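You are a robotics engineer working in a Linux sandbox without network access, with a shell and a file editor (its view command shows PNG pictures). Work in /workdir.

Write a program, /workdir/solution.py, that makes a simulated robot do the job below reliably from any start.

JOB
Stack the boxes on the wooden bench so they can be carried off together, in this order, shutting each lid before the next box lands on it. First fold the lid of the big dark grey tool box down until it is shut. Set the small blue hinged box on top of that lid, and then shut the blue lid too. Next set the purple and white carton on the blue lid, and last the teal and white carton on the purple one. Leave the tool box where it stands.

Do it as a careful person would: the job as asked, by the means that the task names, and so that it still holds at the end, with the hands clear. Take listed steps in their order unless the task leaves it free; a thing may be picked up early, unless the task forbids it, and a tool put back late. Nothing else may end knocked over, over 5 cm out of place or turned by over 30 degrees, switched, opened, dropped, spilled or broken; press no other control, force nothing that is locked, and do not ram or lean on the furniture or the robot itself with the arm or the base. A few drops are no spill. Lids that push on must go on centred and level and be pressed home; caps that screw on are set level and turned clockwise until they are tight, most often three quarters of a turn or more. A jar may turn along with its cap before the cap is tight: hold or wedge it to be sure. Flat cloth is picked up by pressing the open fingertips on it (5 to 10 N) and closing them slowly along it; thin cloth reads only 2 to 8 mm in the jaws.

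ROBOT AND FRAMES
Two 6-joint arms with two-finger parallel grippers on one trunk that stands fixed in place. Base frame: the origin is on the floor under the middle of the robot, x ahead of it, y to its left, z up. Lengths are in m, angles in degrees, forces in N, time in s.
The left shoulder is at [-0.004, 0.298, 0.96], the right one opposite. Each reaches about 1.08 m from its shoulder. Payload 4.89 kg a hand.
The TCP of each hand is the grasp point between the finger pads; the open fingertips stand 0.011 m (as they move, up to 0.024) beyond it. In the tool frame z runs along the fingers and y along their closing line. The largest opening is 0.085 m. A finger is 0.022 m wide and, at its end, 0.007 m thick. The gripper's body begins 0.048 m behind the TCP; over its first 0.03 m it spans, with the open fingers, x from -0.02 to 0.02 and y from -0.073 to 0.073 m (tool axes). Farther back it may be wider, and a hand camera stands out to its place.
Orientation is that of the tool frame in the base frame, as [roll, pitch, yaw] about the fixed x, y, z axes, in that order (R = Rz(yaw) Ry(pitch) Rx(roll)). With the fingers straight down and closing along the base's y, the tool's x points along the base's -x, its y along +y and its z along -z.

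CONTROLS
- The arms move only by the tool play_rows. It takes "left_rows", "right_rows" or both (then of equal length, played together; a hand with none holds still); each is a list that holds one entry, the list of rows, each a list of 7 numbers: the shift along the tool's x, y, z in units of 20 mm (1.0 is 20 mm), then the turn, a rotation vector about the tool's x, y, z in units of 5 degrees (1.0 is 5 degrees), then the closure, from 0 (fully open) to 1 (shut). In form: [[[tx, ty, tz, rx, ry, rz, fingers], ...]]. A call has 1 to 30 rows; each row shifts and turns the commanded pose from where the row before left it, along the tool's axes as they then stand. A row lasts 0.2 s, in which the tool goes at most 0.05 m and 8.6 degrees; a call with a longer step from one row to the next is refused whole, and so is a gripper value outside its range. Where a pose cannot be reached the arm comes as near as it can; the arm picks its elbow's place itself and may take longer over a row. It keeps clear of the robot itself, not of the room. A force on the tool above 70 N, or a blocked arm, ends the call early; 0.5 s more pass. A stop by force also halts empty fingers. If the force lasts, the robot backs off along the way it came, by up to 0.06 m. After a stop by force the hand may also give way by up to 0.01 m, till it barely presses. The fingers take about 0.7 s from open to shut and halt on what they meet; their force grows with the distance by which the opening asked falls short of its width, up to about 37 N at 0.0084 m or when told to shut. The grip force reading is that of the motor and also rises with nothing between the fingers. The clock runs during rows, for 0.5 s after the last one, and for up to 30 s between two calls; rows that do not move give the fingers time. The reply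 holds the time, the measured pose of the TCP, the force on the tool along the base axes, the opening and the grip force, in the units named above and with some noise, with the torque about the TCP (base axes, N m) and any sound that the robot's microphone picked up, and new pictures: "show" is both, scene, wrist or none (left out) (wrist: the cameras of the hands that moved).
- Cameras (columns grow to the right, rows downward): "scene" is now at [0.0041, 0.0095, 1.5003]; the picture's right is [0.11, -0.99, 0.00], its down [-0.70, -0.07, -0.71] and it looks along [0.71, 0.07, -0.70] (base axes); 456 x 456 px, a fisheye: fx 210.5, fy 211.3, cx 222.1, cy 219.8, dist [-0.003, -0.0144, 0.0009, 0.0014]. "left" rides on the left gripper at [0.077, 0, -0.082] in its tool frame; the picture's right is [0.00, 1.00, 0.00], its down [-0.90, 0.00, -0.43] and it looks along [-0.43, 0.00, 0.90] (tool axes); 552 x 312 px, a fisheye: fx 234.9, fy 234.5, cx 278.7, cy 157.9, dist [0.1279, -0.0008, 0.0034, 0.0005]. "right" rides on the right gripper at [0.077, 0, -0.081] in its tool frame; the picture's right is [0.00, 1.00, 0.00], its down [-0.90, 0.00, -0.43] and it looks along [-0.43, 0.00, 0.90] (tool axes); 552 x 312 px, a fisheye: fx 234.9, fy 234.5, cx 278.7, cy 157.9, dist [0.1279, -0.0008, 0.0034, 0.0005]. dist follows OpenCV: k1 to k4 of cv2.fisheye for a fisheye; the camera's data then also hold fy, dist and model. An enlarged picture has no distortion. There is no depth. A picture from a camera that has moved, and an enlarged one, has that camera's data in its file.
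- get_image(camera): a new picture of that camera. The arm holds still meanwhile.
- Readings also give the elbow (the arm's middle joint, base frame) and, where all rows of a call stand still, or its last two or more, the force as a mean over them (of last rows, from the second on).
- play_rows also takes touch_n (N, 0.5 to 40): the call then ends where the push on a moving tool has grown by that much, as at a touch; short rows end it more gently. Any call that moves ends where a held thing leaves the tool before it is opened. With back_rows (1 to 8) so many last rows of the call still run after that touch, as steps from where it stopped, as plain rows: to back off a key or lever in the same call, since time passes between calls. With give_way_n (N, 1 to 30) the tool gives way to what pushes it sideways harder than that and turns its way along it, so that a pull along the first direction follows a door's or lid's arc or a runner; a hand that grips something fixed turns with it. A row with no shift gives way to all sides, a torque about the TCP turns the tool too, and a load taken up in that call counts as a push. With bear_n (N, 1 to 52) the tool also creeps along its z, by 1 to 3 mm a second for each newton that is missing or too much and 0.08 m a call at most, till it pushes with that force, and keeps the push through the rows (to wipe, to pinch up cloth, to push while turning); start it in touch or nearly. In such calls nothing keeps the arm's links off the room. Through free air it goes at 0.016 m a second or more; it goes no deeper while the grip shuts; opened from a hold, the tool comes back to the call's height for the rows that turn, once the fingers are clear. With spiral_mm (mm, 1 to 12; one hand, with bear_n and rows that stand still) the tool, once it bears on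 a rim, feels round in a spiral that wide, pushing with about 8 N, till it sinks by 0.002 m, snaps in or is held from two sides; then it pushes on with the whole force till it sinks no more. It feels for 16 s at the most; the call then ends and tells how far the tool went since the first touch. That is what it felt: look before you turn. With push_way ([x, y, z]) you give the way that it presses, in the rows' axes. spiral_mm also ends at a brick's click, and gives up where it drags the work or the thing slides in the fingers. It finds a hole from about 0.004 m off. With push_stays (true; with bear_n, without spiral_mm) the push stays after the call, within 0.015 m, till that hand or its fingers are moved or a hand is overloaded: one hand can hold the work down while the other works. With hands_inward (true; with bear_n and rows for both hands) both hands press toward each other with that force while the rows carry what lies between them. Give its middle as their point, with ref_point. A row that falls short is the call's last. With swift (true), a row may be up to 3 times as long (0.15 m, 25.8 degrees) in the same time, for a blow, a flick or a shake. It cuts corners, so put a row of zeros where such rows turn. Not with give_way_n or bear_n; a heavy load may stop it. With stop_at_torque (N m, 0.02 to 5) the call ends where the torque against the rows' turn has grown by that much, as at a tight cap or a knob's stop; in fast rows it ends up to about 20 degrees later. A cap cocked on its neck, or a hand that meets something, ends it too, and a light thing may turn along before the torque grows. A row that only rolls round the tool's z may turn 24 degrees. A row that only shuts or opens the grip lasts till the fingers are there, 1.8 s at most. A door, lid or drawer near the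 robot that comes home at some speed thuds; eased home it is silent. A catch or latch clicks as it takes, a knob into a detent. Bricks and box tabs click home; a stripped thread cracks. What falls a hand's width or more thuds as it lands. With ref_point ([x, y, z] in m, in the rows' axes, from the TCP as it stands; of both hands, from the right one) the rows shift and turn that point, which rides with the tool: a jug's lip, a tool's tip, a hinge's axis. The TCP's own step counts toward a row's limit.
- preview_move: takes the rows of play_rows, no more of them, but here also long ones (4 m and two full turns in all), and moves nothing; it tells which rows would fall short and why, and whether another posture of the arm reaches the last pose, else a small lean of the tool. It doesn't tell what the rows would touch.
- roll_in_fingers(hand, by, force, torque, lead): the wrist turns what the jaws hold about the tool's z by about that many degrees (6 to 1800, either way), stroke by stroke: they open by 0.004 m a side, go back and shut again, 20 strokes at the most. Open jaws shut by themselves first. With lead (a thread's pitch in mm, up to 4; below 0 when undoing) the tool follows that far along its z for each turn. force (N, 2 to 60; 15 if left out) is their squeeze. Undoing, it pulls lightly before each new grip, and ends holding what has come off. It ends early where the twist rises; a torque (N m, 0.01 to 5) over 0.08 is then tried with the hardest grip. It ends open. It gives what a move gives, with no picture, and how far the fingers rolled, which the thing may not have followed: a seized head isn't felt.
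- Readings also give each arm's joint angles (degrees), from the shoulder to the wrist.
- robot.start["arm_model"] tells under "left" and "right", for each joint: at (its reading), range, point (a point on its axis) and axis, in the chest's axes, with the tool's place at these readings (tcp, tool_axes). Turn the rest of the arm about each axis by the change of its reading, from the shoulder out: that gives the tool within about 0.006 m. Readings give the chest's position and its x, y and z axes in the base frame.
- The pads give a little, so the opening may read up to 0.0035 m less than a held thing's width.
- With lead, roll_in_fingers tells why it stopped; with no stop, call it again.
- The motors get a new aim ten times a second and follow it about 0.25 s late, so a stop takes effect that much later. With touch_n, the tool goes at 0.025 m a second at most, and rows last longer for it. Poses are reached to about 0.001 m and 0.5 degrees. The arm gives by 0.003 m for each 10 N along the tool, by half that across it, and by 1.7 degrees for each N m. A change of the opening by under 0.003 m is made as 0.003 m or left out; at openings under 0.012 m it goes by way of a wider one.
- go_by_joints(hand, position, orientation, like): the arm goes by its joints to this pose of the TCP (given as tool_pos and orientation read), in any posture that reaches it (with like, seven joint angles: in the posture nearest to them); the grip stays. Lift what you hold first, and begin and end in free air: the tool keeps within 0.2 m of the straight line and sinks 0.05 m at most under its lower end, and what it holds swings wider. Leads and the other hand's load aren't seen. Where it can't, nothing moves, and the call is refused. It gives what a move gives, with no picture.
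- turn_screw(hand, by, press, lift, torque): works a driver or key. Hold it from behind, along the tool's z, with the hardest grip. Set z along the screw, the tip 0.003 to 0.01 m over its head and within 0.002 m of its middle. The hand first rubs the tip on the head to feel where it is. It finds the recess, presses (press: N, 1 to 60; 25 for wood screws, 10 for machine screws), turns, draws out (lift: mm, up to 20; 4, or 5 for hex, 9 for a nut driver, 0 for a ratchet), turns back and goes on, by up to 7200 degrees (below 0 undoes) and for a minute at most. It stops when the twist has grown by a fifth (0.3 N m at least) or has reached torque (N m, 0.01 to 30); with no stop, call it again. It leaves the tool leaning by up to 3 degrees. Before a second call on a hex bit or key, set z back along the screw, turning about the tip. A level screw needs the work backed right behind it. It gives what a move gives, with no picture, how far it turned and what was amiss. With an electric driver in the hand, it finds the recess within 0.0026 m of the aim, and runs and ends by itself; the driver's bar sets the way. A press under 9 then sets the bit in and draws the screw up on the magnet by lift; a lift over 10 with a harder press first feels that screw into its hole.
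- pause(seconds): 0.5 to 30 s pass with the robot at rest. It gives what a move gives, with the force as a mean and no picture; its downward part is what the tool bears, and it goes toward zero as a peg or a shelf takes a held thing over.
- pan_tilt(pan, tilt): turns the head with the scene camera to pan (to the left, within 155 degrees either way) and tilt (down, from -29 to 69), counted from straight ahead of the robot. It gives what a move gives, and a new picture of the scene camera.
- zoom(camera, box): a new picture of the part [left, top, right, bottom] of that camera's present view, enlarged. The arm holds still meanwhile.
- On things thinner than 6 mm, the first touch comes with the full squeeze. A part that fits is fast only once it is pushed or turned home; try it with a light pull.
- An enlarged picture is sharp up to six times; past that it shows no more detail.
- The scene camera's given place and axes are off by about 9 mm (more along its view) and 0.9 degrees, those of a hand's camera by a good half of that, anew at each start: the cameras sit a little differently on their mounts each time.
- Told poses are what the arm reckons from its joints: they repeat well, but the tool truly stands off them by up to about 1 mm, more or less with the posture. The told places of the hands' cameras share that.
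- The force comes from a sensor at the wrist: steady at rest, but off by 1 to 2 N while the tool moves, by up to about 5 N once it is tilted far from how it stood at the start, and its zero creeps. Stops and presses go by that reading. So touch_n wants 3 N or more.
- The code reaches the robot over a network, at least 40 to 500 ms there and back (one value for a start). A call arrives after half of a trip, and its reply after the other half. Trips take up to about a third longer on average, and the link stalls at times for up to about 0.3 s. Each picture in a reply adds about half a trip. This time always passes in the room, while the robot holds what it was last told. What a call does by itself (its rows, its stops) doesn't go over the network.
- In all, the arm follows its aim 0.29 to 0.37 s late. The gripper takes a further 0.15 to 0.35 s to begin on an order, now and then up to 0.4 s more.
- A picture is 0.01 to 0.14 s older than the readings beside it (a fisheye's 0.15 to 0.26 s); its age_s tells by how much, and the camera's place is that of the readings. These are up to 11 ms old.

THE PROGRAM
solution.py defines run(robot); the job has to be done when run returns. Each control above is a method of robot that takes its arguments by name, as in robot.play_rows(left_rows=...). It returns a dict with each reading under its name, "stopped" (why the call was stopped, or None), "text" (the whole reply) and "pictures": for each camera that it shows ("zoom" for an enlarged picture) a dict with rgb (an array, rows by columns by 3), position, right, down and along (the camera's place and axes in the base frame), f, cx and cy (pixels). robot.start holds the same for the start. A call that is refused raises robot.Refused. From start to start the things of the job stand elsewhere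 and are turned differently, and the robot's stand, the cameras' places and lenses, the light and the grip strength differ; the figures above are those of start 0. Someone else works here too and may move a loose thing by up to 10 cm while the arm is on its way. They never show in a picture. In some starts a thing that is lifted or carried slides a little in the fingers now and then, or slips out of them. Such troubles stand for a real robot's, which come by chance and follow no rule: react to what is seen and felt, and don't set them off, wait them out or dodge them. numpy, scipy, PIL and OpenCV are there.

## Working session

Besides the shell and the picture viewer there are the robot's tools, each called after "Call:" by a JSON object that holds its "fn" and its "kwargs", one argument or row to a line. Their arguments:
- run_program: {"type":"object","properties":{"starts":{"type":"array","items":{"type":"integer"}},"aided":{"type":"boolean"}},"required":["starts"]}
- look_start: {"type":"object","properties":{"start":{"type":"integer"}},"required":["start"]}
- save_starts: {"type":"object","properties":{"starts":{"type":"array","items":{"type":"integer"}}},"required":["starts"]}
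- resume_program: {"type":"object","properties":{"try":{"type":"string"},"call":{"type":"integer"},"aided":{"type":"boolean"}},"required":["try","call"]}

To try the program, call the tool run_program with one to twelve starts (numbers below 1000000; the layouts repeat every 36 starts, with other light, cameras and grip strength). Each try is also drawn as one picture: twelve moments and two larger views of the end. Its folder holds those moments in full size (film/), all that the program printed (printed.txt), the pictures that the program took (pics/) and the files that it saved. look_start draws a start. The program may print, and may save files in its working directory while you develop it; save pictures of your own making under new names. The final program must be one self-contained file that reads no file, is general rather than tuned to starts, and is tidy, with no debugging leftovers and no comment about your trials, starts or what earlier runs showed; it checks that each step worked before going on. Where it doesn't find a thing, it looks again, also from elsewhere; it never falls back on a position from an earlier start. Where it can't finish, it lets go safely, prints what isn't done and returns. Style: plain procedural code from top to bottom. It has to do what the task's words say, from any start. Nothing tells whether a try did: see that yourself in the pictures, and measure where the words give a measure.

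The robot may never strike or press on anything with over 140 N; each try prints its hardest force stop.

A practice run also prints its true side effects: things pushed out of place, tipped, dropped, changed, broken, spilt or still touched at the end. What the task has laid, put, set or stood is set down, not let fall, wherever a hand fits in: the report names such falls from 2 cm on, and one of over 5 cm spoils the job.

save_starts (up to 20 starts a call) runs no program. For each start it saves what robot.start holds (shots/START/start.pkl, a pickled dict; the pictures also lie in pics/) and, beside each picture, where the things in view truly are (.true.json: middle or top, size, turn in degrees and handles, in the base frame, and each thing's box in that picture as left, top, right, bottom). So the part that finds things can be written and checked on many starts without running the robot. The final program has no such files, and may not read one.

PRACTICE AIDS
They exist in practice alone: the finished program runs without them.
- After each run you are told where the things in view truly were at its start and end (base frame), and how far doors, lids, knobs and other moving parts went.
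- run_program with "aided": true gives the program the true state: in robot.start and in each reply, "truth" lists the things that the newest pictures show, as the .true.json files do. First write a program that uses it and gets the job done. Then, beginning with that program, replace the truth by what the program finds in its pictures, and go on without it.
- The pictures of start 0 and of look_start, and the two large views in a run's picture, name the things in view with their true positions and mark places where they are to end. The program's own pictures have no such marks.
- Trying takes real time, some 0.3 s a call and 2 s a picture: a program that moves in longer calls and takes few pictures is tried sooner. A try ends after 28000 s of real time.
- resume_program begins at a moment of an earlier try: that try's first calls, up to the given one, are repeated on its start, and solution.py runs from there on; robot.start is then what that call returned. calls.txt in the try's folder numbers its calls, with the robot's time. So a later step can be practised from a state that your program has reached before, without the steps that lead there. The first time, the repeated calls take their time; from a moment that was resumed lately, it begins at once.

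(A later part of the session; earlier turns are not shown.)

```bash
cd /workdir && for r in 056_start1011 057_start2016 058_start2028 059_start2051; do cmp solution.py runs/$r/solution.py && echo same $r; done; wc -l solution.py; awk 'length>120' solution.py; grep -nE "truth|pickle|[^_a-z]open\(|print\(|trial|debug|TODO|^import|^from" solution.py; grep -n "#" solution.py | grep -v -- "-----"; cat runs/05[6-9]_*/printed.txt | sort | uniq -c; cut -d' ' -f4- runs/05[7-9]_*/calls.txt | sort | uniq -c
```

```text
same 056_start1011
same 057_start2016
same 058_start2028
same 059_start2051
1397 solution.py
2:import itertools
4:import numpy as np
5:import cv2
6:from scipy.ndimage import binary_fill_holes, map_coordinates
7:from scipy.optimize import least_squares, minimize
8:from scipy.spatial.transform import Rotation
1381:            print('The %s hand stays where it is: %s.' % (hand, why))
1393:            print('Could not %s: %s.' % (words, why))
1397:    print('Not done: %s.' % '; '.join(step[0] for step in steps) if steps else 'The boxes are shut and stacked.')
14:# Arm and hand (m).
99:# A thing's frame lies in the middle of its foot with z up. A box has its hinge toward +x,
100:# a carton its length along x and its white stripe toward -y.
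105:        PURPLE: (0.045, 0.03, 0.045), TEAL: (0.045, 0.03, 0.045)}      # half x, half y, height
622:                # Shut, it looks the same from both ends.
732:            # Open and shut it has a like outline, so the better fit tells how the lid stands.
803:    # The tool box is now known exactly, and tells how far the head's camera is off.
880:        # Only near its ends may the way run as close to an obstacle as those do.
1058:    # A light push toward the hinge keeps the box from being lifted or dragged.
1202:        # Press where the tool box's lid still bears the blue box.
     37 The boxes are shut and stacked.
     36 pan_tilt
   5189 play_rows
    987 zoom
```

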